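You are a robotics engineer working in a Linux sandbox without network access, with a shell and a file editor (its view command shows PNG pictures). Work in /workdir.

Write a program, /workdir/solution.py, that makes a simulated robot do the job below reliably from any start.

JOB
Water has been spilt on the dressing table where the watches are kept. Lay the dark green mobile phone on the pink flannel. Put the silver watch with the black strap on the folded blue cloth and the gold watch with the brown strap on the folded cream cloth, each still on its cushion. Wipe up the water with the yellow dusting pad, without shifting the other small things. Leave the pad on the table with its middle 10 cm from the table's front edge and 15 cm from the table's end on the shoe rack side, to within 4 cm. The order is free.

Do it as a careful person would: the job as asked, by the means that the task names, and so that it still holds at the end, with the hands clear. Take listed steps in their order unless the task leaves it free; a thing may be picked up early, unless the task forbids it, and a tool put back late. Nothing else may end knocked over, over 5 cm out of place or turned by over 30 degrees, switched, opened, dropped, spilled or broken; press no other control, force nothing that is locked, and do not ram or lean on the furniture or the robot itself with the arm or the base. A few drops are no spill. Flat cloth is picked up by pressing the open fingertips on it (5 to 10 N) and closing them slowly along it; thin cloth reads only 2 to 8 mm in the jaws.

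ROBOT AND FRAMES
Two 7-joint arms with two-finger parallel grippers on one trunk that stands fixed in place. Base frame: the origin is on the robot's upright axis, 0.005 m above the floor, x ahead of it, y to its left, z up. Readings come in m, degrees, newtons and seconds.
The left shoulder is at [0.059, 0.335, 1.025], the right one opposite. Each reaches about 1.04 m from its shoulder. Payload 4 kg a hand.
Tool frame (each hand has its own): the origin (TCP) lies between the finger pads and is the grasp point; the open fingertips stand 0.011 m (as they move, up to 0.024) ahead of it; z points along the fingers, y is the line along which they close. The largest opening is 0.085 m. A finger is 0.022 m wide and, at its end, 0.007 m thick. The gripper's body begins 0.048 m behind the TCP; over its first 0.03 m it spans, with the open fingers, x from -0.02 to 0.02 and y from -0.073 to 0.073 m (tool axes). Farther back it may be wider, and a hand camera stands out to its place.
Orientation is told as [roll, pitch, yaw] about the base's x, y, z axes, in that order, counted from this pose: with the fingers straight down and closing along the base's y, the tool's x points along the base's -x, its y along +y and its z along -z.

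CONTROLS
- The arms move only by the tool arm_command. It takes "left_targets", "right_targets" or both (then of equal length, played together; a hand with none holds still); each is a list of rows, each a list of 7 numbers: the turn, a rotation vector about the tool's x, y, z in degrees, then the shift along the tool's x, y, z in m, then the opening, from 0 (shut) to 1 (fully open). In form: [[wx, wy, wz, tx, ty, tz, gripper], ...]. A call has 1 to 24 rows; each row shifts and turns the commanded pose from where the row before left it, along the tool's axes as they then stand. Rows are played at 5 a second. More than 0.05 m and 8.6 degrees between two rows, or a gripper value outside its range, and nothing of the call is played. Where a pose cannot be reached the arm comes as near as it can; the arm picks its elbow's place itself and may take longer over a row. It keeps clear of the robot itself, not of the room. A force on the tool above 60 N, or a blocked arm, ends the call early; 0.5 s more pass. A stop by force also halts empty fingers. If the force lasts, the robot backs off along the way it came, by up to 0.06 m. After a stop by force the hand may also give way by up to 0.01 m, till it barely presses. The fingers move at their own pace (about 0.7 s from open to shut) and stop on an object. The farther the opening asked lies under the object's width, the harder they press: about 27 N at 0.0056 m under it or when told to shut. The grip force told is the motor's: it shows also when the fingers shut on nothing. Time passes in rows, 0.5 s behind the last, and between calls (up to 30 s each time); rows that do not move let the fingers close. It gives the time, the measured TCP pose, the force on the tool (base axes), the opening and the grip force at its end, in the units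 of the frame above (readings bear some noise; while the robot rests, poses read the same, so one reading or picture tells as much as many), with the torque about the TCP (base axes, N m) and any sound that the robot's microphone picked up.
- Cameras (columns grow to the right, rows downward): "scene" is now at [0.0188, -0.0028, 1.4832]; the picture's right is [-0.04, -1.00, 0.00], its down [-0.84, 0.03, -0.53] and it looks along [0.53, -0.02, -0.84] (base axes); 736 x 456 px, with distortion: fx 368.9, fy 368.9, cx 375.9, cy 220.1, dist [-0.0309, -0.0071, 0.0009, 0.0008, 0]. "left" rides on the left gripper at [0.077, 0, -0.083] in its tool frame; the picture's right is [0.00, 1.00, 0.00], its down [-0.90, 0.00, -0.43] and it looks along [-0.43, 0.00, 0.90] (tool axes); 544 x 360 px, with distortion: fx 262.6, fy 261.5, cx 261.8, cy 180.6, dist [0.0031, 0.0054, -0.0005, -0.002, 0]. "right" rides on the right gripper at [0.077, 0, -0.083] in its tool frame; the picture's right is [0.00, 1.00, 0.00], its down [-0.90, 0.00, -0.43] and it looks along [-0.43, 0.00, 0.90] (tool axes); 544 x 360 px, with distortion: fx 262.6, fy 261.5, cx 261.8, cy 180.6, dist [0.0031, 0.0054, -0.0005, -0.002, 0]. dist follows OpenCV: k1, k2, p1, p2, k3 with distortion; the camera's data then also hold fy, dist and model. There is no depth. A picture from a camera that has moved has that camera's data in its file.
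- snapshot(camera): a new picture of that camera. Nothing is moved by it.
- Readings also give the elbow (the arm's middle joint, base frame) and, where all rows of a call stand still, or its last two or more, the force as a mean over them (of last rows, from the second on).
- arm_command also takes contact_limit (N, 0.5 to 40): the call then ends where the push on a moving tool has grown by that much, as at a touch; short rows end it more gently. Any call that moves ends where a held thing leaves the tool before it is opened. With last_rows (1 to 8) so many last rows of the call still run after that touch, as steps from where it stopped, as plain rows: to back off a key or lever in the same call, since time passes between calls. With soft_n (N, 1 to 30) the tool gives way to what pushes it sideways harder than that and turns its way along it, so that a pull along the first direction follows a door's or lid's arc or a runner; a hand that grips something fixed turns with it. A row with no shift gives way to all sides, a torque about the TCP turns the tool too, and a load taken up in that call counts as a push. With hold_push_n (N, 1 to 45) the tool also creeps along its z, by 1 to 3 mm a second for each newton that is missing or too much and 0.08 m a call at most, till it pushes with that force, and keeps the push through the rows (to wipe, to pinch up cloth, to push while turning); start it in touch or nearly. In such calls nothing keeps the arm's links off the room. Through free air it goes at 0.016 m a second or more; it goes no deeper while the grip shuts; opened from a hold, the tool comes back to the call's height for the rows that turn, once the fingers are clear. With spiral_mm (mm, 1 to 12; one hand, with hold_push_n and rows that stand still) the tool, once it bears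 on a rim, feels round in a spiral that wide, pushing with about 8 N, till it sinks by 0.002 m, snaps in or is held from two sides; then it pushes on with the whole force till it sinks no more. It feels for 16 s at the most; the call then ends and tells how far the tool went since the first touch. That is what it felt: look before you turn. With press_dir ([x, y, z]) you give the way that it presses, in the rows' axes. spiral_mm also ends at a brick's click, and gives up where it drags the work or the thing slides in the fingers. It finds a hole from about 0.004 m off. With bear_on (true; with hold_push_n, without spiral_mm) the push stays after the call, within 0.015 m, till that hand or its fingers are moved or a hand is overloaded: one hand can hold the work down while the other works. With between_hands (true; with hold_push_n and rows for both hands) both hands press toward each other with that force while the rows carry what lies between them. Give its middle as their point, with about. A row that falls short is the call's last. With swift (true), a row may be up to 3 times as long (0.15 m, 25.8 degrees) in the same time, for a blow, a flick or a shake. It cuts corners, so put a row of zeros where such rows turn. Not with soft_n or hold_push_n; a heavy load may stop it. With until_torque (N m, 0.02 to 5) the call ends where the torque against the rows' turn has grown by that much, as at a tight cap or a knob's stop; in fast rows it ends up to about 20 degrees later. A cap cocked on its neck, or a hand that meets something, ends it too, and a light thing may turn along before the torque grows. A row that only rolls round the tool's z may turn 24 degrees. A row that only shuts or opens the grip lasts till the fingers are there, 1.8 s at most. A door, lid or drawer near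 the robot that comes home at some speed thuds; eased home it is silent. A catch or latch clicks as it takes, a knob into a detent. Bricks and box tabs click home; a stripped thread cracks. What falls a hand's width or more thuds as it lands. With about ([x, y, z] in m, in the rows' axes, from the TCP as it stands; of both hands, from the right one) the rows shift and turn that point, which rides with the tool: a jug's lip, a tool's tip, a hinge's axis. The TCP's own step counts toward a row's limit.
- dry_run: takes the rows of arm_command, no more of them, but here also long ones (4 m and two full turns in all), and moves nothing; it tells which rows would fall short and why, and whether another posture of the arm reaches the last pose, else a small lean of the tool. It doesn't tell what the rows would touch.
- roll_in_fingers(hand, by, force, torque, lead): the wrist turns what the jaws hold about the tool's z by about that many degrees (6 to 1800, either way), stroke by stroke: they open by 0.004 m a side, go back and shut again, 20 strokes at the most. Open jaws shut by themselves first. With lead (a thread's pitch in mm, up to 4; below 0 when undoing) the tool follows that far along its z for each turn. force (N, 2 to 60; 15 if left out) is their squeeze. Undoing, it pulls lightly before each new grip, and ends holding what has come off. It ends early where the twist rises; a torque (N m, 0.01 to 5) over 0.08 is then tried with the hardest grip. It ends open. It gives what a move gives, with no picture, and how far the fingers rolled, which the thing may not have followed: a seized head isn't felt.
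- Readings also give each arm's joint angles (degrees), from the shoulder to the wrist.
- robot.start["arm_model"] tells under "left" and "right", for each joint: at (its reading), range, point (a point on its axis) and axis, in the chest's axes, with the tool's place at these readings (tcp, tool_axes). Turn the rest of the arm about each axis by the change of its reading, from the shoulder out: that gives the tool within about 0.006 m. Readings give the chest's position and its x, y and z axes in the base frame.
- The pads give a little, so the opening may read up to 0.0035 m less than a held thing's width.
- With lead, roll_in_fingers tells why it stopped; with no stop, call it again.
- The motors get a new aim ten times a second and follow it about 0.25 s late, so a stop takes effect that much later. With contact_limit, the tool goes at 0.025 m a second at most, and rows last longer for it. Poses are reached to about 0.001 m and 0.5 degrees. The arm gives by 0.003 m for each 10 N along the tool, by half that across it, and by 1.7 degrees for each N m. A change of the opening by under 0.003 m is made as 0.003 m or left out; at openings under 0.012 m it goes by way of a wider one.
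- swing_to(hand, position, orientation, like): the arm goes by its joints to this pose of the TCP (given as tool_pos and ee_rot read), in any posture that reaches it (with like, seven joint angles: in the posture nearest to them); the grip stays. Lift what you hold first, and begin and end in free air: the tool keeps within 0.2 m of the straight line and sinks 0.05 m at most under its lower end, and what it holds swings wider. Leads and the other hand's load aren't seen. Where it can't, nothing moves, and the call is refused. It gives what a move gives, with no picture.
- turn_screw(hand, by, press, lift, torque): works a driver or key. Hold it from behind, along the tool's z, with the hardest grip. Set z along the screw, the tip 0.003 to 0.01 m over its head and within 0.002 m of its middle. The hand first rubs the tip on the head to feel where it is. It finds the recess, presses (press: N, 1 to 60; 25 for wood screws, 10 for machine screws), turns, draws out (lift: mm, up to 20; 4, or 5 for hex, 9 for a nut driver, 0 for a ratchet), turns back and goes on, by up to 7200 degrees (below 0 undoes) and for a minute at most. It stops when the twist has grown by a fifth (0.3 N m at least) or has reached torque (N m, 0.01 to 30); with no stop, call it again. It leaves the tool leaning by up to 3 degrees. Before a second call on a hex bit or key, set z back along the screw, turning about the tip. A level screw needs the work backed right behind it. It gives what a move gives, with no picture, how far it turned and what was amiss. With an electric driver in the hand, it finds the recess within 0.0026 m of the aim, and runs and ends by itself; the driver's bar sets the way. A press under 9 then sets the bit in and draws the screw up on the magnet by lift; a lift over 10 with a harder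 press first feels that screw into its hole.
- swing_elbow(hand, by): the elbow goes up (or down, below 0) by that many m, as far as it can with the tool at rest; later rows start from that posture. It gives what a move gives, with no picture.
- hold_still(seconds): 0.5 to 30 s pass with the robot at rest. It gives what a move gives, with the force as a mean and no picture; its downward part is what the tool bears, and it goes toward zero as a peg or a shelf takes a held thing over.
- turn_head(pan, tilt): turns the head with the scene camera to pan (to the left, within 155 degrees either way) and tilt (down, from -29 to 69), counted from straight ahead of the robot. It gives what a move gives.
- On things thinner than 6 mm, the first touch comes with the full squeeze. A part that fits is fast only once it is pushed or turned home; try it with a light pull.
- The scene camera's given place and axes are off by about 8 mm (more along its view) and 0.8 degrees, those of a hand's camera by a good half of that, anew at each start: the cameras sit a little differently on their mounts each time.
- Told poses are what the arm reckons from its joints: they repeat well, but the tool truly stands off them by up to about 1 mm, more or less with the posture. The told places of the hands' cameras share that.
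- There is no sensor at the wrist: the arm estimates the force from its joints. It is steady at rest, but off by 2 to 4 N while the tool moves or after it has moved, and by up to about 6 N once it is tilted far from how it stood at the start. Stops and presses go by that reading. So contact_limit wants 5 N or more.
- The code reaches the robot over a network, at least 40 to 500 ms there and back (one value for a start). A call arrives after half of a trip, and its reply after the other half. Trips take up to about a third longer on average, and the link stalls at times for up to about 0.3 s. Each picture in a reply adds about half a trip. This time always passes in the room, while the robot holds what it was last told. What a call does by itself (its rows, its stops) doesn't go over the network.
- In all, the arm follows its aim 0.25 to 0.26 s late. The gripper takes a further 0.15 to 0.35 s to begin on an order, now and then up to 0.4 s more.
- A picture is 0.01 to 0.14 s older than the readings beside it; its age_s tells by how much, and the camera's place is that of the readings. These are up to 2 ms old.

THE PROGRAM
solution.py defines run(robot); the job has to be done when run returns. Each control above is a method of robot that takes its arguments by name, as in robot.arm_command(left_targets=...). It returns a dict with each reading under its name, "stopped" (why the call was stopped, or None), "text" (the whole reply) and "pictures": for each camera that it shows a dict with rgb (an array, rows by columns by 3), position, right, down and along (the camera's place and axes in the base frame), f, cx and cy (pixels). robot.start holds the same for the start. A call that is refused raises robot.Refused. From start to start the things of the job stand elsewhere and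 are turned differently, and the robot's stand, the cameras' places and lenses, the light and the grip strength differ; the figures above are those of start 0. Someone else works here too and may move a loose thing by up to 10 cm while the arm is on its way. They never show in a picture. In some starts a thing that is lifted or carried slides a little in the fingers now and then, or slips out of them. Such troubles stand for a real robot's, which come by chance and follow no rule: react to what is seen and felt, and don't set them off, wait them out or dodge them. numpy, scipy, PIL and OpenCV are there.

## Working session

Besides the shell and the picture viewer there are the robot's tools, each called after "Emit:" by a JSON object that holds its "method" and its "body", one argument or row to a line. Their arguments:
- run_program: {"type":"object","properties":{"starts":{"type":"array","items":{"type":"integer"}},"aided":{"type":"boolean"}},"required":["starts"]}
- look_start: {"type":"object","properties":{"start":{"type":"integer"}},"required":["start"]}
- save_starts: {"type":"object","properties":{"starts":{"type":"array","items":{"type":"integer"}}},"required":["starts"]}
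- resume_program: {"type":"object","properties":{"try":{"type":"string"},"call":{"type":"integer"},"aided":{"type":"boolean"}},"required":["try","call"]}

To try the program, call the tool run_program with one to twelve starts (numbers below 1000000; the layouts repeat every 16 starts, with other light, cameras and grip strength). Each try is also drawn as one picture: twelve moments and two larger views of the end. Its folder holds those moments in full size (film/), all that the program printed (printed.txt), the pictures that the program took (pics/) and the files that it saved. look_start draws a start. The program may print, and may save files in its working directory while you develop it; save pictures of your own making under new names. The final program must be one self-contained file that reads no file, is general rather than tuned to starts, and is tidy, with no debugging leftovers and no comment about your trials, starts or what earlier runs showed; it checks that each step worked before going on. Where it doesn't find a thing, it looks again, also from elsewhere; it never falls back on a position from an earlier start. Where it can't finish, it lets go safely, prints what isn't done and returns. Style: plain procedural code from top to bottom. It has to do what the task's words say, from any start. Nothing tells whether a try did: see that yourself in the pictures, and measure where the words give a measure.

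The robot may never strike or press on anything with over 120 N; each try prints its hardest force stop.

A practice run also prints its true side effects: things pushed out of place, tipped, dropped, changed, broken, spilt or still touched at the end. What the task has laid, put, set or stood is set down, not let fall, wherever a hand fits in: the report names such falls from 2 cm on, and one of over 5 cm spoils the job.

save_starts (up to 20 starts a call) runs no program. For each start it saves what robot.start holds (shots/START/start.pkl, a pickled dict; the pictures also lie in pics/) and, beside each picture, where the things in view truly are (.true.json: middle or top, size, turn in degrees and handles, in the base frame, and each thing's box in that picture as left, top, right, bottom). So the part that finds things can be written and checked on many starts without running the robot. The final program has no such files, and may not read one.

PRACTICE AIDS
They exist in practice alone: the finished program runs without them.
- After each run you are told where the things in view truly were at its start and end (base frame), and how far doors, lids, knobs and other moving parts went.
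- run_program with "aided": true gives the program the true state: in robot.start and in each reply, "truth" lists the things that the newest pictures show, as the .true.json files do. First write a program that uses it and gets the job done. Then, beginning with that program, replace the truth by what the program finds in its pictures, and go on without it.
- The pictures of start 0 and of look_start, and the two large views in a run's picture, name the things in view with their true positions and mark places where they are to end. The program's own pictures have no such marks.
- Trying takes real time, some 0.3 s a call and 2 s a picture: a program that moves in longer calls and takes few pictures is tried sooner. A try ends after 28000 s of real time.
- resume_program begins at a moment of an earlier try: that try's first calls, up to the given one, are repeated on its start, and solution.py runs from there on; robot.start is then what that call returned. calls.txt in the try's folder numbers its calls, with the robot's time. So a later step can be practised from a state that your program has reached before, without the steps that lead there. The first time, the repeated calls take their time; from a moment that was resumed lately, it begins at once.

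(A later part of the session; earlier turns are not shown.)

```bash
cd /workdir && ls dev && wc -l dev/p*.py dev/dbg.py && cat dev/mk.sh && cat dev/p1.py
```

```text
base.py
cal.py
cal2.py
col.py
d16.pkl
d17.pkl
d18.pkl
d24.pkl
d25.pkl
d30.pkl
dbg.py
e1.py
e2.py
geo.py
kin.py
lg.sh
lib.py
m.png
m0.png
m1.png
m2.png
m2.py
m3.png
mk.sh
mont.py
ov.py
p1.py
p2.py
p3.py
p4.py
sheet.py
t1.py
t2.py
t3.py
t4.py
t5.py
t6.py
tf.py
tr.py
vw.py
  488 dev/p1.py
  210 dev/p2.py
  187 dev/p3.py
  250 dev/p4.py
   28 dev/dbg.py
 1163 total
#!/bin/bash
cd /workdir/dev && cat p1.py dbg.py p2.py p3.py "$@" > ../solution.py && python3 -m py_compile ../solution.py
"""Moves a phone and two watches to safety and wipes up the water on the dressing table.

A thing's place is [x, y, z of its foot, yaw]. A hand's pose is [x, y, z, roll, lean, heading]:
with all angles zero the fingers point down and the hand's camera is on the side away from the
robot; a positive lean points the fingers toward the heading and raises the camera.
Shapes are lists of boxes (x0, x1, y0, y1, z0, z1) in their owner's frame. Metres and degrees.
"""
import itertools

import cv2
import numpy as np
from scipy import ndimage, optimize
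from scipy.sparse.csgraph import dijkstra
from scipy.spatial.transform import Rotation

WATCH = [(-.023, .023, -.026, .026, 0, .030), (-.017, .017, -.017, .017, .030, .039)]
CLOTH = [(-.071, .071, -.081, .081, 0, .012)]
SHAPES = {
    "jewel box": [(-.065, .065, -.095, .095, 0, .093)],
    "watch winder": [(-.085, .085, -.065, .065, 0, .043), (.073, .085, -.065, .065, 0, .125),
                     (-.037, .045, -.035, .035, .040, .112)],
    "cleaner": [(-.102, .102, -.098, .098, 0, .095)],
    "sponge": [(-.019, .019, -.021, .021, 0, .036)],
    "pad": [(-.030, .030, -.045, .045, 0, .030)],
    "phone": [(-.034, .034, -.070, .070, 0, .009)],
    "blue cloth": CLOTH,
    "cream cloth": CLOTH,
    "flannel": [(-.084, .084, -.084, .084, 0, .006)],
    "gold watch": WATCH,
    "silver watch": WATCH,
}
# Cranks, clasps, switches and handles: kept clear of, but not of their owner's colour.
FITTINGS = {
    "jewel box": [(-.120, -.065, -.077, -.040, .027, .046), (-.077, -.065, -.016, .016, .070, .092)],
    "watch winder": [(-.072, -.052, -.022, .022, .040, .056)],
    "cleaner": [(-.082, -.035, -.072, .022, .090, .110)],
}
WATCHES = ("gold watch", "silver watch")
MATS = {"gold watch": "cream cloth", "silver watch": "blue cloth", "phone": "flannel"}
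STEPS = {"gold watch": "putting the gold watch on the cream cloth",
         "silver watch": "putting the silver watch on the blue cloth",
         "water": "wiping up the water",
         "pad": "leaving the pad at its spot",
         "phone": "laying the phone on the flannel"}
LOOSE = [name for name in SHAPES if name not in FITTINGS]
SQUEEZES = {"gold watch": 0.030, "silver watch": 0.030, "phone": 0.055, "pad": 0.040}
HELD_WIDTHS = {"gold watch": (.038, .068), "silver watch": (.038, .068), "phone": (.061, .074),
               "pad": (.036, .050)}
# How far a grasp may be skewed, rolled, leaned, and shifted along and across the fingers' faces.
WATCH_GRIPS = [(-30, 30), (-20, 20), (-25, 50), (-.008, .008), (-.012, .012)]
GRIP_RANGES = {"gold watch": WATCH_GRIPS, "silver watch": WATCH_GRIPS,
               "phone": [(0, 0), (0, 0), (0, 45), (-.020, .020), (-.002, .002)],
               "pad": [(-10, 10), (0, 0), (0, 35), (-.008, .008), (-.002, .002)]}
FORBIDDEN = 100                   # the cost of what cannot be done
PAD_SPOT = (0.10, 0.15)           # from the table's front edge and from its shoe rack end
WORK_DEPTH, WORK_LENGTH = 0.465, 1.25
SILL = (0.335, 0.37, 0.255)       # beyond this depth, length and height juts the window sill
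USUAL_TABLE_HEIGHT = 0.76         # only to aim the first looks; the top is then felt for

OPEN = 0.085
FINGERS_DOWN = np.diag([-1.0, 1.0, -1.0])
CAMERA_ON_HAND = np.array([0.077, 0.0, -0.083])
CAMERA_LEAN = 25.5                # at this lean the hand's camera looks straight down
SHOULDERS = {"left": np.array([0.059, 0.335, 1.025]), "right": np.array([0.059, -0.335, 1.025])}
PARKED = {"left": np.array([0.45, 0.48, 1.08, 0, 25, 0]),
          "right": np.array([0.45, -0.48, 1.08, 0, 25, 0])}
PARKED_JOINTS = [-40, 10, -20, 100, 5, 50, 0]
SURVEY = [("left", .28, .83), ("left", .09, .96), ("left", .09, .60), ("left", .28, .58),
          ("right", .28, .27), ("right", .09, .30)]
WRIST_TO_TCP, WRIST_REACH = 0.3095, 0.722
SAFE_HEIGHT = 0.16                # a TCP this far over the table clears all that stands on it


# ---------------------------------------------------------------- geometry

def unit(angle):
    return np.stack([np.cos(np.radians(angle)), np.sin(np.radians(angle))], -1)


def bearing(vector):
    return np.degrees(np.arctan2(vector[..., 1], vector[..., 0]))


def wrapped(angle, period=360):
    return (angle + period / 2) % period - period / 2


def apart(place, other):
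    return np.linalg.norm(place[:2] - other[:2])


def tool_axes(pose):
    turn = Rotation.from_euler("xyz", pose[..., 3:] + [0, 0, 180], degrees=True)
    return turn.as_matrix() @ FINGERS_DOWN


def upright_axes(yaw):
    return Rotation.from_rotvec(np.multiply.outer(yaw, [0, 0, 1.0]), degrees=True).as_matrix()


def raised(pose, height):
    return pose + [0, 0, height, 0, 0, 0]


def from_table(job, depth, length):
    """Base x, y of the point that far from the table's front edge and from its shoe rack end."""
    table = job["table"]
    return table[:2] + np.stack([depth, length], -1) @ upright_axes(table[3])[:2, :2].T


def to_table(job, points):
    table = job["table"]
    return (points[..., :2] - table[:2]) @ upright_axes(table[3])[:2, :2]


def on_table(job, points, margin=0.0):
    local = to_table(job, points)
    return ((local > margin) & (local < [WORK_DEPTH, WORK_LENGTH])).all(-1)


def height_of(name):
    return max(box[5] for box in SHAPES[name])


def tip_reach(width):
    """How far the fingertips stand ahead of the TCP at this opening."""
    return np.sqrt(0.057 ** 2 - (width / 2 - 0.0062) ** 2) - 0.033


def finger_shape(width):
    tip, inner = tip_reach(width), width / 2
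    finger = [(-.011, .011, inner, inner + .008, tip - .008, tip),
              (-.011, .011, inner, inner + .014, tip - .038, tip - .008),
              (-.020, .020, inner, inner + .015, tip - .062, tip - .037),
              (-.015, .015, inner, inner + .032, tip - .062, tip - .041)]
    return finger + [(x0, x1, -y1, -y0, z0, z1) for x0, x1, y0, y1, z0, z1 in finger]


def hand_shape(width):
    links = 0.0635 + 0.1 * width
    return finger_shape(width) + [
        (-.015, .015, -links, links, -.095, -.048), (-.022, .022, -.044, .044, -.095, -.044),
        (-.038, .038, -.036, .036, -.360, -.090),
        (-.056, .000, -.019, .019, -.120, -.078), (.030, .101, -.016, .016, -.125, -.080),
        (.000, .085, -.046, .046, -.170, -.140)]


def gaps(shape, origins, axes, obstacles):
    """For each pose of a shape, its least distance to the obstacles, a list of (box, place)."""
    own = np.reshape(shape, (-1, 3, 2))
    boxes = np.reshape([box for box, _ in obstacles], (-1, 3, 2))
    places = np.array([place for _, place in obstacles])
    theirs = upright_axes(places[:, 3]).transpose(0, 2, 1)
    centres = places[:, :3] + np.einsum("mi,mij->mj", boxes.mean(2), theirs)
    mine, theirs = np.broadcast_arrays(axes.transpose(0, 2, 1)[:, None], theirs[None])
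    crossed = np.cross(mine[:, :, :, None], theirs[:, :, None]).reshape(*mine.shape[:2], 9, 3)
    normals = np.concatenate([mine, theirs, crossed + 1e-9], 2)
    normals /= np.linalg.norm(normals, axis=3, keepdims=True)
    in_mine, in_theirs = normals @ mine.swapaxes(2, 3), normals @ theirs.swapaxes(2, 3)
    apart = abs(normals @ (origins[:, None] - centres)[..., None] + in_mine @ own.mean(2).T)
    apart -= abs(in_mine) @ np.ptp(own, axis=2).T / 2
    apart -= abs(in_theirs) @ np.ptp(boxes, axis=2)[..., None] / 2
    return apart.max(2).min((1, 2))


def obstacles_but(job, *names):
    """The boxes of all known things but these, and the table's back strip with its bottles."""
    found = [((WORK_DEPTH + 0.005, 0.7, -0.3, 2.2, 0, 0.6), job["table"])]
    for name, place in job["places"].items():
        if name not in names:
            found += [(box, place) for box in SHAPES[name] + FITTINGS.get(name, [])]
    return found


def depth_inside(job, name, point):
    """How far inside a thing's footprint a point lies; below zero outside it."""
    place, box = job["places"][name], SHAPES[name][0]
    local = (point[:2] - place[:2]) @ upright_axes(place[3])[:2, :2]
    return min(box[1] - abs(local[0]), box[3] - abs(local[1]))


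def mats_under(job, point):
    return [mat for mat in MATS.values()
            if mat in job["places"] and depth_inside(job, mat, point) > 0]


def level_at(job, point):
    return job["table"][2] + max(map(height_of, mats_under(job, point)), default=0.0)


# ---------------------------------------------------------------- pictures

def project(view, points):
    offset = points - view["position"]
    depth = np.maximum(offset @ view["along"], 0.01)
    x = np.clip(offset @ view["right"] / depth, -1.4, 1.4)
    y = np.clip(offset @ view["down"] / depth, -1.4, 1.4)
    k1, k2, p1, p2, k3 = view["dist"]
    r2 = x * x + y * y
    scale = 1 + r2 * (k1 + r2 * (k2 + r2 * k3))
    column = view["f"] * (x * scale + 2 * p1 * x * y + p2 * (r2 + 2 * x * x)) + view["cx"]
    row = view["fy"] * (y * scale + 2 * p2 * x * y + p1 * (r2 + 2 * y * y)) + view["cy"]
    return np.stack([column, row], -1)


def sample(image, pixels):
    return ndimage.map_coordinates(image, [pixels[..., 1], pixels[..., 0]], np.float32, order=1)


def outline(view, shape, origin, axes, grow=0.0):
    """The part of the picture that a shape covers, from 0 to 1."""
    mask = np.zeros(view["rgb"].shape[:2], np.uint8)
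    for box in np.reshape(shape, (-1, 3, 2)) + [-grow, grow]:
        corners = project(view, np.array(list(itertools.product(*box))) @ axes.T + origin)
        hull = cv2.convexHull(np.round(corners * 16).astype(np.int32))
        cv2.fillConvexPoly(mask, hull, 255, cv2.LINE_AA, 4)
    return mask.astype(np.float32) / 255


def uncovered(job, view, names, grow=0.003):
    """The part of the picture that neither the fingers nor these things cover."""
    mask = view["clear"].copy()
    for name, place in job["places"].items():
        if name in names:
            shape = SHAPES[name] + FITTINGS.get(name, [])
            mask *= 1 - outline(view, shape, place[:3], upright_axes(place[3]), grow)
    return mask


def level_grid(centre, half_sizes, z, cell, yaw=0.0):
    along, across = (np.arange(-half, half, cell) for half in half_sizes)
    local = np.stack(np.meshgrid(along, across, [0.0], indexing="ij"), -1)[:, :, 0]
    return local @ upright_axes(yaw).T + [centre[0], centre[1], z]


def table_grid(job, height, cell):
    middle = from_table(job, WORK_DEPTH / 2, WORK_LENGTH / 2)
    half_sizes = (WORK_DEPTH / 2 + 0.07, WORK_LENGTH / 2 + 0.04)
    return level_grid(middle, half_sizes, job["table"][2] + height, cell, job["table"][3])


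def ramp(values, low, high):
    return np.clip((values - low) / (high - low), 0, 1)


def add_colours(job, view):
    """Adds redness and blueness against the table's white, and brightness against its level."""
    rgb = cv2.GaussianBlur(view["rgb"].astype(np.float32), (0, 0), 0.8) + 4
    red, blue = np.log(rgb[..., 0] / rgb[..., 1]), np.log(rgb[..., 2] / rgb[..., 1])
    grid = table_grid(job, 0, 0.006)
    pixels = project(view, grid[on_table(job, grid)])
    pixels = pixels[sample(view["clear"], pixels) > 0.9]
    reds, blues, lights = (sample(image, pixels) for image in (red, blue, rgb.max(2)))
    plain = (abs(reds) < 0.17) & (abs(blues) < 0.17)
    level = np.percentile(lights[plain], 60) if plain.any() else rgb.mean()
    plain &= (lights > 0.8 * level) & (lights < 250)
    if view["camera"] not in job["whites"] and plain.any():
        job["whites"][view["camera"]] = np.median(reds[plain]), np.median(blues[plain])
    white = job["whites"].get(view["camera"], (0, 0))
    view.update(red=red - white[0], blue=blue - white[1], light=rgb.max(2) / level)


def likeness(job, view, name):
    """How much each pixel has the colour of the named thing, from 0 to 1."""
    red, blue, light = view["red"], view["blue"], view["light"]
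    if name == "phone":
        size = int(0.085 * view["f"] / (view["position"][2] - job["table"][2]))
        around = ndimage.grey_closing(np.maximum(light, 0.6 * (1 - view["clear"])), size)
        signs = [(light / around, .62, .42), (light, .6, .5), (red, .25, .17), (blue, .35, .25)]
    else:
        signs = {
            "jewel box": [(red, -.2, -.35), (blue, .22, .15)],
            "watch winder": [(red, .16, .26), (blue, -.08, -.16), (light, .8, .6)],
            "cleaner": [(blue, .05, .11), (blue, .43, .35), (blue + .45 * red, 0, .04)],
            "sponge": [(red, .15, .27), (blue, -.05, -.13), (blue + red, -.1, 0), (light, .5, .65)],
            "pad": [(blue, -.3, -.5), (red, .22, .15)],
            "blue cloth": [(blue, .32, .42)],
            "cream cloth": [(red + blue, -.015, -.06), (red, -.06, -.02), (blue, -.35, -.25)],
            "flannel": [(red + blue, .04, .1), (red, .06, .12), (blue, -.18, -.12)],
        }[name]
    return np.min([ramp(*sign) for sign in signs], 0)


def polish(loss, guess, steps):
    simplex = np.vstack([np.zeros(len(steps)), np.eye(len(steps))])
    options = {"initial_simplex": simplex, "xatol": 0.03, "fatol": np.inf, "maxfev": 250}
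    fit = optimize.minimize(lambda move: loss(guess + move * steps), simplex[0],
                            method="Nelder-Mead", options=options)
    return guess + fit.x * steps


def camera_offset(view):
    """Where a hand's camera truly sits, from the edges of its own finger pads; and how sure."""
    tip, axes = tip_reach(view["width"]), tool_axes(view["pose"])
    points, ahead = [], []
    for side in (1, -1):
        face, back = side * view["width"] / 2, side * (view["width"] / 2 + 0.0013)
        for start, end in np.array([[(.011, back, tip - .030), (.011, back, tip - .003)],
                                    [(.007, face, tip), (-.007, face, tip)],
                                    [(-.011, face, tip - .004), (-.011, face, tip - .025)]]):
            points += list(np.linspace(start, end, 6))
            ahead += list(np.linspace(start, end, 6) + side * 0.01 * (end - start))
    points, ahead = np.array([points, ahead]) @ axes.T + view["pose"][:3]
    outward = unit(bearing(project(view, ahead) - project(view, points)) + 90)
    grey = cv2.GaussianBlur(np.sqrt(view["rgb"].max(2).astype(np.float32)), (0, 0), 0.8)

    def contrast(offset, reach):
        pixels = project(view, points - (offset @ axes.T)[..., None, :])
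        step = sample(grey, pixels + reach * outward) - sample(grey, pixels - reach * outward)
        return np.tanh(step / 4).mean(-1)

    offsets = np.mgrid[-.02:.02:.0012, -.015:.015:.001, -.022:.022:.0014].reshape(3, -1).T
    scores = contrast(offsets, 2)
    best = polish(lambda offset: -contrast(offset, 1), offsets[scores.argmax()], np.full(3, 0.0005))
    return best, scores.max()


def find_table(job, views, reach, turn):
    """Refits the table's front edge and shoe rack end within this reach and turn of the estimate."""
    table = job["table"]
    shifts = np.arange(-reach, reach, 0.001)

    def edge(start, along, inward, length):
        line = start + np.linspace(0.02, length, 80)[:, None] * along
        points = line + shifts[:, None, None] * inward
        total = np.zeros(len(shifts))
        for view in views:
            inside, outside = (project(view, np.insert(points + side * inward, 2, table[2], -1))
                               for side in (0.004, -0.004))
            step = np.log((sample(view["light"], inside) + .1) / (sample(view["light"], outside) + .1))
            seen = sample(view["clear"], inside) * sample(view["clear"], outside)
            total += (np.tanh(2 * step) * seen).sum(1)
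        total = ndimage.gaussian_filter1d(total, 2)
        return total.max(), start + shifts[total.argmax()] * inward

    middle = from_table(job, 0.0, 0.55)
    yaws = table[3] + np.linspace(-turn, turn, 41)
    fronts = [edge(middle - 0.55 * unit(yaw + 90), unit(yaw + 90), unit(yaw), 1.1) for yaw in yaws]
    best = np.argmax([strength for strength, _ in fronts])
    strength, corner = edge(fronts[best][1], unit(yaws[best]), unit(yaws[best] + 90), 0.35)
    if min(strength, fronts[best][0]) < 8:
        return False
    job["table"] = np.array([*corner, table[2], yaws[best]])
    return True


def find_thing(job, views, name, least_seen):
    """The place where the thing's outline best covers its colour in these views, or None."""
    taller = [other for other in job["places"] if other != name and
              (height_of(other) > height_of(name) or MATS.get(other) == name)]
    if name == "phone":
        taller = [other for other in taller if other not in MATS.values()]
    seen = [uncovered(job, view, [] if name in FITTINGS else taller) for view in views]
    evidence = [(2 * likeness(job, view, name) - 1) * mask for view, mask in zip(views, seen)]

    cell, box = 0.004, SHAPES[name][0]
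    grid = table_grid(job, 0.8 * box[5], cell)
    plan = sum(sample(e, project(view, grid)) for e, view in zip(evidence, views))
    patch = np.mgrid[-40:41, -40:41].transpose(1, 2, 0) * cell
    yaws = [0] if name in FITTINGS or name == "sponge" else range(-90, 90, 10)
    scores = []
    for yaw in yaws:
        inside = (abs(patch @ unit(yaw)) < box[1]) & (abs(patch @ unit(yaw + 90)) < box[3])
        scores.append(cv2.filter2D(plan, -1, inside / inside.sum(), borderType=cv2.BORDER_CONSTANT))
    scores = np.where(on_table(job, grid, -0.01), scores, -np.inf)
    turn, row, column = np.unravel_index(scores.argmax(), scores.shape)
    guess = np.array([*grid[row, column, :2], job["table"][3] + yaws[turn]])
    foot = job["table"][2] if name in MATS.values() else level_at(job, guess)

    def covered(spot, images):
        axes = upright_axes(spot[2])
        return sum(np.vdot(outline(view, SHAPES[name], [spot[0], spot[1], foot], axes), image)
                   for view, image in zip(views, images))

    for step in (0.008, 0.002):
        steps = np.array([step, step, 0 if len(yaws) == 1 else 700 * step])
        guess = polish(lambda spot: -covered(spot, evidence), guess, steps)
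    top = level_grid(guess, (box[1], box[3]), foot + box[5], cell, guess[2])
    visible = np.max([sample(s, project(view, top)) for s, view in zip(seen, views)], 0).mean()
    match = covered(guess, evidence) / (covered(guess, seen) + 1)
    job["dbg"] = (visible, match)  # DEV
    if visible < least_seen or match < (-0.2 if name in FITTINGS or name == "sponge" else 0.35):
        return None
    return np.array([guess[0], guess[1], foot, guess[2]])


def dial_scores(job, view, grid, cell):
    """How much each point of a level grid looks like the middle of a white dial with dark hands."""
    pixels = project(view, grid)
    shade = sample(cv2.GaussianBlur(np.log(view["rgb"][..., 2] + np.float32(8)), (0, 0), 0.6), pixels)
    seen = sample(uncovered(job, view, FITTINGS, -0.004), pixels)

    def ring(image, radius):
        size = image.shape[::-1]
        return np.array([cv2.warpAffine(image, np.array([[1, 0, dx], [0, 1, dy]]), size)
                         for dx, dy in unit(np.arange(0, 360, 20)) * radius / cell])

    face = ring(shade, 0.0125)
    white = np.median(face, 0)
    rim = np.minimum(ring(shade, 0.0168), ring(shade, 0.0185))
    score = np.tanh((face - rim) / 0.25).mean(0) - 3 * abs(face - white).mean(0)
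    score -= 1.5 * abs(np.median(ring(shade, 0.007), 0) - white)
    score -= 0.5 * ramp(white - ndimage.minimum_filter(shade, 3), 0.15, 0.03)
    return ndimage.gaussian_filter(np.where(ring(seen, 0.015).mean(0) > 0.85, score, -1), 0.7)


def read_watch(job, view, spot):
    """The watch whose dial is near this spot: its score, how golden it is, and its place."""
    foot = level_at(job, spot)
    top, eye = foot + height_of("gold watch"), view["position"]
    spot = eye + (spot - eye) * (top - eye[2]) / (spot[2] - eye[2])
    grid = level_grid(spot, (0.028, 0.028), top, 0.0005)
    scores = dial_scores(job, view, grid, 0.0005)
    middle = grid[scores > scores.max() - 0.05].mean(0)
    angles = np.arange(0, 360, 2)

    def circle(radius, drop):
        return project(view, middle + np.insert(radius * unit(angles), 2, -drop, -1))

    band = np.array([circle(0.0225, 0.013), circle(0.024, 0.017), circle(0.025, 0.021)])
    shade = np.log(sample(view["rgb"][..., 1], band) + 8).mean(0)
    shade = ndimage.gaussian_filter1d(shade, 4, mode="wrap")
    strap = (np.roll(shade, 13) + np.roll(shade, -13)) / 2 - shade
    facing = unit(angles) @ (eye - middle)[:2] / (eye[2] - top)
    strap *= ramp(facing, -0.35, -0.1) * ndimage.minimum_filter1d(
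        sample(view["clear"], band[1]), 35, mode="wrap")
    along = angles[(strap[:90] + strap[90:]).argmax()]
    warmth = view["red"] - view["blue"]
    case = np.median(sample(warmth, circle(0.0165, 0.001)))
    end = max(along // 2, along // 2 + 90, key=lambda index: strap[index])
    golden = (case + np.median(sample(warmth, band[:, end]))) / 2
    job["dbgc"] = (case, np.median(sample(warmth, band[:, end])), strap[end])  # DEV
    return scores.max(), golden, np.array([middle[0], middle[1], foot, along - 90.0])


def find_watches(job, views):
    """The places of the watches that these views show, by name."""
    sightings = []
    for view, foot in itertools.product(views, (-0.002, height_of("blue cloth") - 0.002)):
        grid = table_grid(job, foot + height_of("gold watch"), 0.0015)
        scores = dial_scores(job, view, grid, 0.0015)
        peaks = (scores == ndimage.maximum_filter(scores, 21)) & (scores > 0.17)
        for spot in grid[peaks & on_table(job, grid, -0.01)]:
            score, golden, place = read_watch(job, view, spot)
            slant = np.linalg.norm((view["position"] - spot)[:2]) / (view["position"] - spot)[2]
            job.setdefault("dbgw", []).append((score, golden, place, slant, job['dbgc']))  # DEV
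            if score > 0.42:
                sightings.append((score - 0.5 * slant, WATCHES[int(golden < 0.21)], place))
    found = {}
    for _, name, place in sorted(sightings, key=lambda sighting: -sighting[0]):
        if all(apart(place, other) > 0.03 for other in found.values()):
            found.setdefault(name, place)
    return found


def rim_step(shade, bare, patch):
    """By how much the shade steps up at a patch's rim, beyond any drift, on most of its sides."""
    away = (cv2.distanceTransform(np.uint8(~patch), cv2.DIST_L2, 3)
            - cv2.distanceTransform(np.uint8(patch), cv2.DIST_L2, 3))
    middle, bands = np.argwhere(patch).mean(0), []
    for near, far in ((-3.5, -1.5), (1.5, 3.5), (5, 7)):
        band = (away > near) & (away < far)
        sectors = (bearing(np.argwhere(band) - middle) // 30 % 12).astype(int)
        counts = np.bincount(sectors, minlength=12)
        bands.append(np.bincount(sectors, np.where(bare, shade, np.nan)[band], 12)
                     / np.where(counts, counts, np.nan))
    return np.percentile(np.nan_to_num(bands[1] - bands[0] - 2 * abs(bands[2] - bands[1])), 25)


def find_water(job, views):
    """The points of the plainest puddle, a grey patch with a sharp rim on the bare top, or None."""
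    cell = 0.0015
    grid, puddles = table_grid(job, 0, cell), []
    for view in views:
        pixels = project(view, grid)
        bare = (sample(uncovered(job, view, SHAPES, 0.008), pixels) > 0.9) & on_table(job, grid, 0.008)
        shade = cv2.GaussianBlur(np.log(view["rgb"][..., 0] + np.float32(4)), (0, 0), 1.0)
        shade, tint = sample(shade, pixels), sample(view["blue"] - view["red"], pixels)
        around = ndimage.grey_closing(ndimage.gaussian_filter(shade, 2) * bare, int(0.09 / cell))
        for least in (0.035, 0.055, 0.08, 0.11, 0.15):
            labels, _ = ndimage.label(ndimage.binary_opening(bare & (around - shade > least)))
            for label in np.flatnonzero(np.bincount(labels.ravel())[1:] > 45) + 1:
                patch = ndimage.binary_fill_holes(labels == label)
                step = rim_step(shade, bare, patch)
                job.setdefault("dbgp", []).append((least, step, shade[patch].std(), np.median(tint[patch]), patch.sum(), *to_table(job, grid[patch].mean(0))))  # DEV
                if 0.025 < step < 0.2 and shade[patch].std() < 0.06 and abs(tint[patch].mean()) < 0.17:
                    puddles.append((step * patch.sum() ** 0.5, grid[patch]))
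    return max(puddles, key=lambda puddle: puddle[0])[1] if puddles else None
```

```bash
cd /workdir && cat dev/p2.py
```

```text
# ---------------------------------------------------------------- planning

def too_far(job, hand, poses):
    """By how much these poses lie beyond the arm's reach or come too near the window sill."""
    axes = tool_axes(poses)
    stretch = np.linalg.norm(poses[..., :3] - WRIST_TO_TCP * axes[..., 2] - SHOULDERS[hand], axis=-1)
    edges = np.array([point for box in hand_shape(OPEN)[-6:] for point in itertools.product(
        box[:2], box[2:4], np.linspace(box[4], box[5], int((box[5] - box[4]) / 0.015) + 2))])
    points = poses[..., None, :3] + edges @ axes.swapaxes(-1, -2)
    local = (points - job["table"][:3]) @ upright_axes(job["table"][3])
    return np.maximum(1.2 * (stretch - WRIST_REACH), ((local - SILL) * [1, 3, 3]).min(-1).max(-1))


def drawn_back(job, hand, poses):
    """The poses, each shifted toward the table's front by as much as it lies too far."""
    way = np.array([*unit(job["table"][3]), 0, 0, 0, 0])
    return poses - np.maximum(0, too_far(job, hand, poses))[..., None] * way


def posed(point, angles, ahead):
    """The poses that have this point on the tool's axis, that far ahead of the TCP."""
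    poses = np.concatenate([np.zeros_like(angles), angles], -1).astype(float)
    poses[..., :3] = point - np.asarray(ahead)[..., None] * tool_axes(poses)[..., 2]
    return poses


def goal_of(job, name):
    return from_table(job, *PAD_SPOT) if name == "pad" else job["places"][MATS[name]][:2]


def hand_gaps(poses, width, obstacles):
    return gaps(hand_shape(width), poses[:, :3], tool_axes(poses), obstacles)


def crowding(gap):
    """The cost of coming this near to other things."""
    return 12 * np.maximum(0, 1 - gap / 0.02) ** 2 + FORBIDDEN * (gap < 0.003)


def overreach(job, hand, poses):
    """The cost of poses that twist the wrist too far, or from which the arm could not lift."""
    excess = np.maximum(1000 * too_far(job, hand, raised(poses, 0.04)), abs(poses[..., 5]) - 138)
    return np.where(excess > 0, FORBIDDEN + excess, 0)


def plan_release(job, name, grasp, spot):
    """The cheapest pose in which the held thing stands with its middle on this spot, or None."""
    hand, headings = grasp["hand"], np.arange(-135.0, 136, 5)
    places = np.tile([spot[0], spot[1], level_at(job, spot), 0], (len(headings), 1))
    places[:, 3] = headings + grasp["twist"]
    poses = holding_poses(grasp, places)
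    outward = bearing(spot[:2] - SHOULDERS[hand][:2])
    cost = crowding(carry_gaps(job, name, grasp, places, mats_under(job, spot)))
    cost += abs(headings - grasp["pose"][5]) / 200 + ((headings - outward) / 150) ** 2
    if name == "phone" and "flannel" in mats_under(job, spot):
        cost += abs(wrapped(places[:, 3] - job["places"]["flannel"][3], 90)) / 10
    if name == "pad":
        cost += abs(wrapped(places[:, 3] - job["table"][3], 180)) / 20
    cost += overreach(job, hand, poses)
    return places[cost.argmin()] if cost.min() < FORBIDDEN else None


def make_grasp(hand, pose, opening, place):
    return {"hand": hand, "pose": pose, "opening": opening, "twist": place[3] - pose[5],
            "offset": (pose[:3] - place[:3]) @ upright_axes(place[3])}


def holding_poses(grasp, places):
    """The hand's poses when the thing that it holds is at these places."""
    poses = np.zeros(places.shape[:-1] + (6,)) + grasp["pose"]
    poses[..., :3] = places[..., :3] + upright_axes(places[..., 3]) @ grasp["offset"]
    poses[..., 5] = places[..., 3] - grasp["twist"]
    return poses


def carry_gaps(job, name, grasp, places, ignored=()):
    obstacles = obstacles_but(job, name, *ignored)
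    return np.minimum(hand_gaps(holding_poses(grasp, places), grasp["opening"], obstacles),
                      gaps(SHAPES[name], places[:, :3], upright_axes(places[:, 3]), obstacles))


def weigh_grasps(job, hand, name, side, choices):
    """The poses, openings and costs of grasps on this side, for rows of choices as in GRIP_RANGES."""
    place, box = job["places"][name], SHAPES[name][0]
    skew, roll, lean, along, across = choices
    width, breadth = (2 * box[3], 2 * box[1]) if side % 2 else (2 * box[1], 2 * box[3])
    closing = wrapped(place[3] + 90 * side - 90) + 90 + skew
    heading = closing - 90 + roll * np.sin(np.radians(lean))
    openings = np.minimum(OPEN, width + 0.018 + 2 * abs(across)
                          + np.radians(abs(skew)) * breadth / 2 + np.radians(abs(roll)) * 0.02)
    depth = 0.0 if name == "phone" else 0.009
    height = 0.001 + 0.011 * np.sin(np.radians(abs(lean))) if name == "phone" else 0.019
    points = np.zeros((len(lean), 3)) + place[:3]
    points[:, :2] += along[:, None] * unit(closing - 90) + across[:, None] * unit(closing)
    points[:, 2] += height
    poses = posed(points, np.stack([roll, lean, heading], -1), tip_reach(width) - depth)
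    at_goal = poses + [*goal_of(job, name) - place[:2], 0, 0, 0, 0]
    at_goal[:, 5] = bearing(goal_of(job, name) - SHOULDERS[hand][:2])
    obstacles = obstacles_but(job, name, *mats_under(job, place))
    stages = poses, raised(poses, 0.03), drawn_back(job, hand, raised(poses, 0.075))
    gap = np.min([hand_gaps(stage, np.median(openings), obstacles) for stage in stages], 0)
    costs = ((skew / 12) ** 2 + (roll / 8) ** 2 + (lean / 35) ** 2 + (heading / 130) ** 2
             + (along / GRIP_RANGES[name][3][1]) ** 2 * 4 + (across / 0.006) ** 2 + 0.5 * (side % 2)
             + crowding(gap) + overreach(job, hand, poses) + overreach(job, hand, raised(at_goal, 0.05)))
    job["dbg"] = gap  # DEV
    return poses, openings, costs


def plan_grasps(job, hand, name):
    """The best grasp on each side that this hand reaches without touching anything, best first."""
    place, grasps = job["places"][name], []
    for side in (0, 1, 2, 3) if name in WATCHES else (0, 2):
        fit = optimize.differential_evolution(
            lambda choices: weigh_grasps(job, hand, name, side, choices)[2], GRIP_RANGES[name],
            maxiter=25, popsize=12, seed=0, polish=False, vectorized=True, updating="deferred")
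        (pose,), (opening,), (cost,) = weigh_grasps(job, hand, name, side, fit.x[:, None])
        if cost < FORBIDDEN:
            grasps.append(dict(make_grasp(hand, pose, opening, place), cost=cost))
            grasps[-1]["dbg"] = (side, (fit.x * [1, 1, 1, 1000, 1000]).round(), round(job["dbg"][0] * 1000))  # DEV
    return sorted(grasps, key=lambda grasp: grasp["cost"])


def plan_route(job, name, grasp, start, goal):
    """Places to carry the thing through: round the other things, low and over the table."""
    rng = np.random.default_rng(0)
    count, floor = 500, job["table"][2]
    low, high = np.minimum(start, goal), np.maximum(start, goal)
    nodes = rng.uniform(low - [.10, .06, 0, 15], high + [.10, .06, 0, 15], (count, 4))
    lengthwise = job["table"][3] + 180 * np.round((low[3] + high[3] - 2 * job["table"][3]) / 360)
    nodes[0::5, 3], nodes[1::5, 3], nodes[2::5, 3] = start[3], goal[3], lengthwise
    nodes[:, 2] = floor + rng.choice([0.024, 0.024, 0.024, 0.044, 0.06], count)
    above = [[end[0], end[1], floor + lift, end[3]] for end in (start, goal)
             for lift in (0.03, 0.044, 0.06, 0.14)]
    nodes = np.vstack([above, nodes])

    def strain(places):
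        cost = 1 + crowding(carry_gaps(job, name, grasp, places) + 0.002)
        cost += 60 * abs(places[:, 2] - floor - 0.027) + 5 * ~on_table(job, places, 0.04)
        cost += overreach(job, grasp["hand"], raised(holding_poses(grasp, places), -0.06))
        return np.where(cost < FORBIDDEN, cost, np.inf)

    nodes = np.vstack([start, goal, nodes[strain(nodes) < 10][:180]])
    lengths = np.linalg.norm((nodes[:, None] - nodes) * [1, 1, 1, 0.0012], axis=2)
    costs = np.minimum(strain(nodes), 10)
    weights, checked = lengths * (costs[:, None] + costs) / 2 + 0.02, set()
    while True:
        distances, before = dijkstra(weights, indices=0, return_predecessors=True)
        if distances[1] == np.inf:
            return None
        path = [1]
        while path[0] != 0:
            path.insert(0, before[path[0]])
        fresh = set(zip(path, path[1:])) - checked
        if not fresh:
            return nodes[path]
        for a, b in fresh:
            steps = np.linspace(nodes[a], nodes[b], int(lengths[a, b] / 0.012) + 2)
            weights[a, b] = weights[b, a] = lengths[a, b] * strain(steps).mean() + 0.02
            checked |= {(a, b), (b, a)}


def plan_slide(job):
    """Two fingertips on the phone and a place to slide it to, where the hand has room to take it."""
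    start = job["places"]["phone"]
    ends = start + np.random.default_rng(0).normal(0, [0.045, 0.06, 0, 12], (300, 4))
    leans = np.outer([0, 0, 1, 0, 0], [10, 20, 30])
    costs = np.linalg.norm((ends - start) * [15, 15, 0, 0.02], axis=1) + [
        min(weigh_grasps(dict(job, places=dict(job["places"], phone=end)), "right", "phone",
                         side, leans)[2].min() for side in (0, 2)) for end in ends]
    costs += crowding(gaps(SHAPES["phone"], ends[:, :3], upright_axes(ends[:, 3]),
                           obstacles_but(job, "phone"))) + FORBIDDEN * ~on_table(job, ends, 0.07)
    touches = []
    for hand, turn, lean, across, along in itertools.product(
            SHOULDERS, (0, 180), (0, 12, 24, 36, 48), (0, -0.014, 0.014), (0, -0.016, 0.016)):
        point = [across, along, height_of("phone") + 0.011 * np.sin(np.radians(lean))]
        pose = posed(start[:3] + upright_axes(start[3]) @ point,
                     np.array([0, lean, wrapped(start[3] + turn)]), tip_reach(0.05))
        touches.append(dict(make_grasp(hand, pose, 0.05, start),
                            cost=(lean / 25) ** 2 + 60 * np.hypot(across, along)))

    def strain(touch, places):
        poses = holding_poses(touch, places)
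        return touch["cost"] + max(crowding(carry_gaps(job, "phone", touch, places) + 0.002)
                                   + overreach(job, touch["hand"], poses))

    touches.sort(key=lambda touch: strain(touch, start[None]))
    plans = [(costs[i] + strain(touch, np.linspace(start, ends[i], 8)), touch, ends[i])
             for touch in touches[:8] for i in np.argsort(costs)[:20]]
    cost, touch, end = min(plans, key=lambda plan: plan[0])
    return (touch, end) if cost < FORBIDDEN else None


def plan_stroke(job, grasp, puddle):
    """The pad's places at the two ends of a clear stroke across the puddle, or None."""
    plans = []
    for heading in range(-135, 136, 10):
        yaw = heading + grasp["twist"]
        local = puddle @ upright_axes(yaw)
        line = np.tile((local.min(0) + local.max(0)) / 2, (9, 1))
        line[:, 0] = np.linspace(local[:, 0].min() - 0.025, local[:, 0].max() + 0.025, 9)
        places = np.insert(line @ upright_axes(yaw).T, 3, yaw, 1)
        costs = (crowding(carry_gaps(job, "pad", grasp, places) - 0.008)
                 + overreach(job, grasp["hand"], holding_poses(grasp, places))
                 + 5 * ~on_table(job, places, 0.03))
        ends = sorted(places[[0, -1]], key=lambda place: to_table(job, place)[0])
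        plans.append((costs.max() + abs(heading - grasp["pose"][5]) / 100, ends))
    cost, ends = min(plans, key=lambda plan: plan[0])
    return ends if cost < FORBIDDEN else None
```

```bash
cd /workdir && cat dev/p3.py dev/dbg.py
```

```text
# ---------------------------------------------------------------- moving and looking

def pose_of(job, hand):
    roll, lean, yaw = job["reading"][hand + "_ee_rot"]
    return np.array([*job["reading"][hand + "_tool_pos"], roll, lean, wrapped(yaw - 180)])


def width_of(job, hand):
    return job["reading"][hand + "_gripper_width"]


def rows_through(job, hand, poses, step):
    """The rows that lead the hand through these poses, within its reach and clear of the sill."""
    way = [pose_of(job, hand)]
    for start, end in zip([*way, *poses], poses):
        length = max(np.linalg.norm((end - start)[:3]), abs(end - start)[3:].sum() / 240)
        way += list(drawn_back(job, hand, np.linspace(start, end, int(length / step) + 2)[1:]))
    rows = []
    for start, end in zip(way, way[1:]):
        parts = np.linspace(start, end, int(np.linalg.norm((end - start)[:3]) / (1.4 * step)) + 2)
        axes = tool_axes(parts)
        for before, after, shift in zip(axes, axes[1:], np.diff(parts[:, :3], axis=0)):
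            turn = Rotation.from_matrix(before.T @ after).as_rotvec(degrees=True)
            rows.append([*turn, *shift @ before, job["openings"][hand] / OPEN])
    return np.array(rows).tolist()


def play(robot, job, hand, rows, **options):
    """Plays the rows; False if something stopped them."""
    for first in range(0, len(rows), 24):
        job["reading"] = robot.arm_command(**{hand + "_targets": rows[first:first + 24]}, **options)
        reason = job["reading"]["stopped"]
        if reason:
            say(job, "touch" if "as was asked" in reason else "STOP " + reason[15:75], pose_of(job, hand), job["reading"][hand + "_wrist_force"])  # DEV
            job["knocks"] += "blocked" in reason or "passed its limit" in reason
            return False
    return True


def move(robot, job, hand, poses, step=0.033, **options):
    """Leads the hand through these poses; False if it was stopped or fell short."""
    if not play(robot, job, hand, rows_through(job, hand, poses, step), **options):
        return False
    miss = abs(pose_of(job, hand) - drawn_back(job, hand, poses[-1]))
    if miss[:3].max() > 0.01 or miss[3:].max() > 3: say(job, "SHORT", miss)  # DEV
    return miss[:3].max() < 0.01 and miss[3:].max() < 3


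def feel_to(robot, job, hand, pose, step=0.002):
    """Goes slowly to this pose; False if the hand met something on the way."""
    return move(robot, job, hand, [pose], step, contact_limit=6)


def set_fingers(robot, job, hand, opening):
    job["openings"][hand] = opening
    play(robot, job, hand, [[0, 0, 0, 0, 0, 0, float(opening / OPEN)]] * 3)


def in_reach(robot, job, hand, poses):
    rows = rows_through(job, hand, poses, 0.2)[:24]
    reply = robot.dry_run(**{hand + "_targets": rows})
    if hand + " hand would fall short" in reply: say(job, "DRY", len(rows), reply["text"][:300].replace("\n", " "))  # DEV
    return hand + " hand would fall short" not in reply


def overhead(job, pose):
    return raised(pose, max(0, job["table"][2] + SAFE_HEIGHT - pose[2]))


def rise(robot, job, hand):
    return move(robot, job, hand, [overhead(job, pose_of(job, hand))], 0.02)


def park(robot, job, hand):
    pose = PARKED[hand]
    travel = [overhead(job, pose_of(job, hand)), pose]
    try:
        job["reading"] = robot.swing_to(hand=hand, position=pose[:3].tolist(), like=PARKED_JOINTS,
                                        orientation=(pose[3:] + [0, 0, 180]).tolist())
    except robot.Refused:
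        move(robot, job, hand, travel)


def fly_to(robot, job, hand, pose):
    """Brings the empty hand over this pose at a safe height, with the other hand out of its way."""
    other = "left" if hand == "right" else "right"
    if np.linalg.norm((pose_of(job, other) - PARKED[other])[:3]) > 0.03:
        move(robot, job, other, [overhead(job, pose_of(job, other)), PARKED[other]])
    return move(robot, job, hand, [overhead(job, pose_of(job, hand)), overhead(job, pose)])


def take_view(robot, job, camera):
    view = dict(robot.snapshot(camera=camera)["pictures"][camera], camera=camera)
    view["clear"] = np.ones(view["rgb"].shape[:2], np.float32)
    if camera != "scene":
        view.update(pose=pose_of(job, camera), width=width_of(job, camera))
        if camera not in job["offsets"]:
            offset, sureness = camera_offset(view)
            say(job, "offset", offset, sureness)  # DEV
            if sureness > 0.6:
                job["offsets"][camera] = offset
        axes = tool_axes(view["pose"])
        view["position"] = view["position"] + axes @ job["offsets"].get(camera, np.zeros(3))
        view["clear"] -= outline(view, finger_shape(view["width"]), view["pose"][:3], axes, 0.002)
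    add_colours(job, view)
    keep(job, view)  # DEV
    return view


def hand_for(point):
    return "left" if point[1] > -0.04 else "right"


def look_down(robot, job, hand, point, height=0.27):
    """A view of this point from that high over it, or from as nearly over it as the arm reaches."""
    for slant in range(0, 31, 3):
        pose = np.array([0, 0, 0, 0, CAMERA_LEAN + slant, 0])
        pose[5] = bearing(point[:2] - SHOULDERS[hand][:2]) * min(1, slant / 6)
        back = height * np.tan(np.radians(slant)) * unit(pose[5])
        pose[:3] = [*point[:2] - back, job["table"][2] + height] - tool_axes(pose) @ CAMERA_ON_HAND
        if too_far(job, hand, pose) < 0:
            break
    job["openings"][hand] = OPEN
    fly_to(robot, job, hand, pose)
    return take_view(robot, job, hand)


def note_places(job, views, names, least_seen=0.35):
    """Renews the places of those of the named things that the views show, and gives their names."""
    found = []
    for name in names:
        if name not in WATCHES:
            place = find_thing(job, views, name, least_seen)
            if place is not None:
                job["places"][name] = place
                found.append(name)
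    if set(names) & set(WATCHES):
        watches = find_watches(job, views)
        job["places"].update(watches)
        found += watches
    check(job, found)  # DEV
    return found


def feel_table(robot, job):
    """Finds the height of the table's top with the shut fingertips, at a free spot."""
    spots = np.array([[*from_table(job, depth, length), job["table"][2] + tip_reach(0), 0, 0, 0]
                      for depth in (0.06, 0.13) for length in (0.06, 0.12, 0.18)])
    pose = spots[hand_gaps(spots, 0, obstacles_but(job)).argmax()]
    job["openings"]["right"] = 0
    fly_to(robot, job, "right", pose)
    touched = (move(robot, job, "right", [raised(pose, 0.035)], 0.02)
               and not feel_to(robot, job, "right", raised(pose, -0.03)))
    z0 = pose_of(job, "right")[2] - tip_reach(0)  # DEV
    play(robot, job, "right", [[0] * 7] * 8, hold_push_n=6)
    job["table"][2] = pose_of(job, "right")[2] - tip_reach(0)
    say(job, "table", z0, job["table"][2], job["reading"]["right_wrist_force"], [t["centre"][2] - 0.015 for t in DBG["last"] or [] if "pad" in t["name"]])  # DEV
    rise(robot, job, "right")
    return touched


def survey(robot, job):
    """Views of the whole work area from the two hands."""
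    return [look_down(robot, job, hand, from_table(job, depth, length), 0.38)
            for hand, depth, length in SURVEY]


def get_bearings(robot, job):
    """Finds the table, the height of its top and the things on it."""
    for hand in PARKED:
        park(robot, job, hand)
    for pan, tilt in ((0, 48), (-15, 40), (10, 56)):
        job["reading"] = robot.turn_head(pan=pan, tilt=tilt)
        if find_table(job, [take_view(robot, job, "scene")], 0.2, 20):
            break
    else:
        return False
    views = survey(robot, job)
    find_table(job, views, 0.06, 4)
    note_places(job, views, ("sponge", "pad", "phone", "flannel"))
    if not (feel_table(robot, job) and find_table(job, views, 0.03, 2)):
        return False
    note_places(job, views, SHAPES)
    job["puddle"] = find_water(job, views)
    return True


# ---- development helpers
import pickle, time
np.set_printoptions(precision=3, suppress=True, linewidth=200)
DBG = {"views": [], "truth": {}}
def say(job, *a): print("%.0f" % job["reading"]["time"], *[round(float(x), 4) if isinstance(x, (float, np.floating)) else x for x in a], file=open("log.txt", "a"))
def keep(job, view):
    v = {k: x for k, x in view.items() if k not in ("red", "blue", "light", "clear")}
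    v.update(table=job["table"].copy(), places={k: p.copy() for k, p in job["places"].items()}, whites=dict(job["whites"]), truth=DBG.get("last"), time=job["reading"]["time"])
    with open("views.pkl", "ab") as f: pickle.dump(v, f)
    DBG["n"] = DBG.get("n", -1) + 1
TN = {"sponge": "sponge", "pad": "dusting pad", "phone": "phone", "blue cloth": "polishing cloth", "cream cloth": "polishing cloth", "flannel": "flannel", "gold watch": "cushion", "silver watch": "cushion"}
def check(job, found):
    out = []
    for n in found:
        p = job["places"][n]
        T = [t for t in DBG.get("last") or [] if n in TN and t["name"].endswith(TN[n])]
        if T:
            t = min(T, key=lambda t: np.linalg.norm(p[:2] - t["centre"][:2]))
            out.append("%s%s/%d" % (n[:4], ((p[:2] - t["centre"][:2]) * 1000).round().astype(int), wrapped(p[3] - t.get("yaw", 0), 180)))
        else: out.append("%s@%s/%d" % (n[:4], (to_table(job, p) * 1000).round().astype(int), p[3]))
    say(job, "v%d" % DBG["n"], *out)
class Spy:
    def __init__(s, r): s.r = r
    def __getattr__(s, k): return getattr(s.r, k)
    def snapshot(s, **kw):
        x = s.r.snapshot(**kw); DBG["last"] = x.get("truth"); return x
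```

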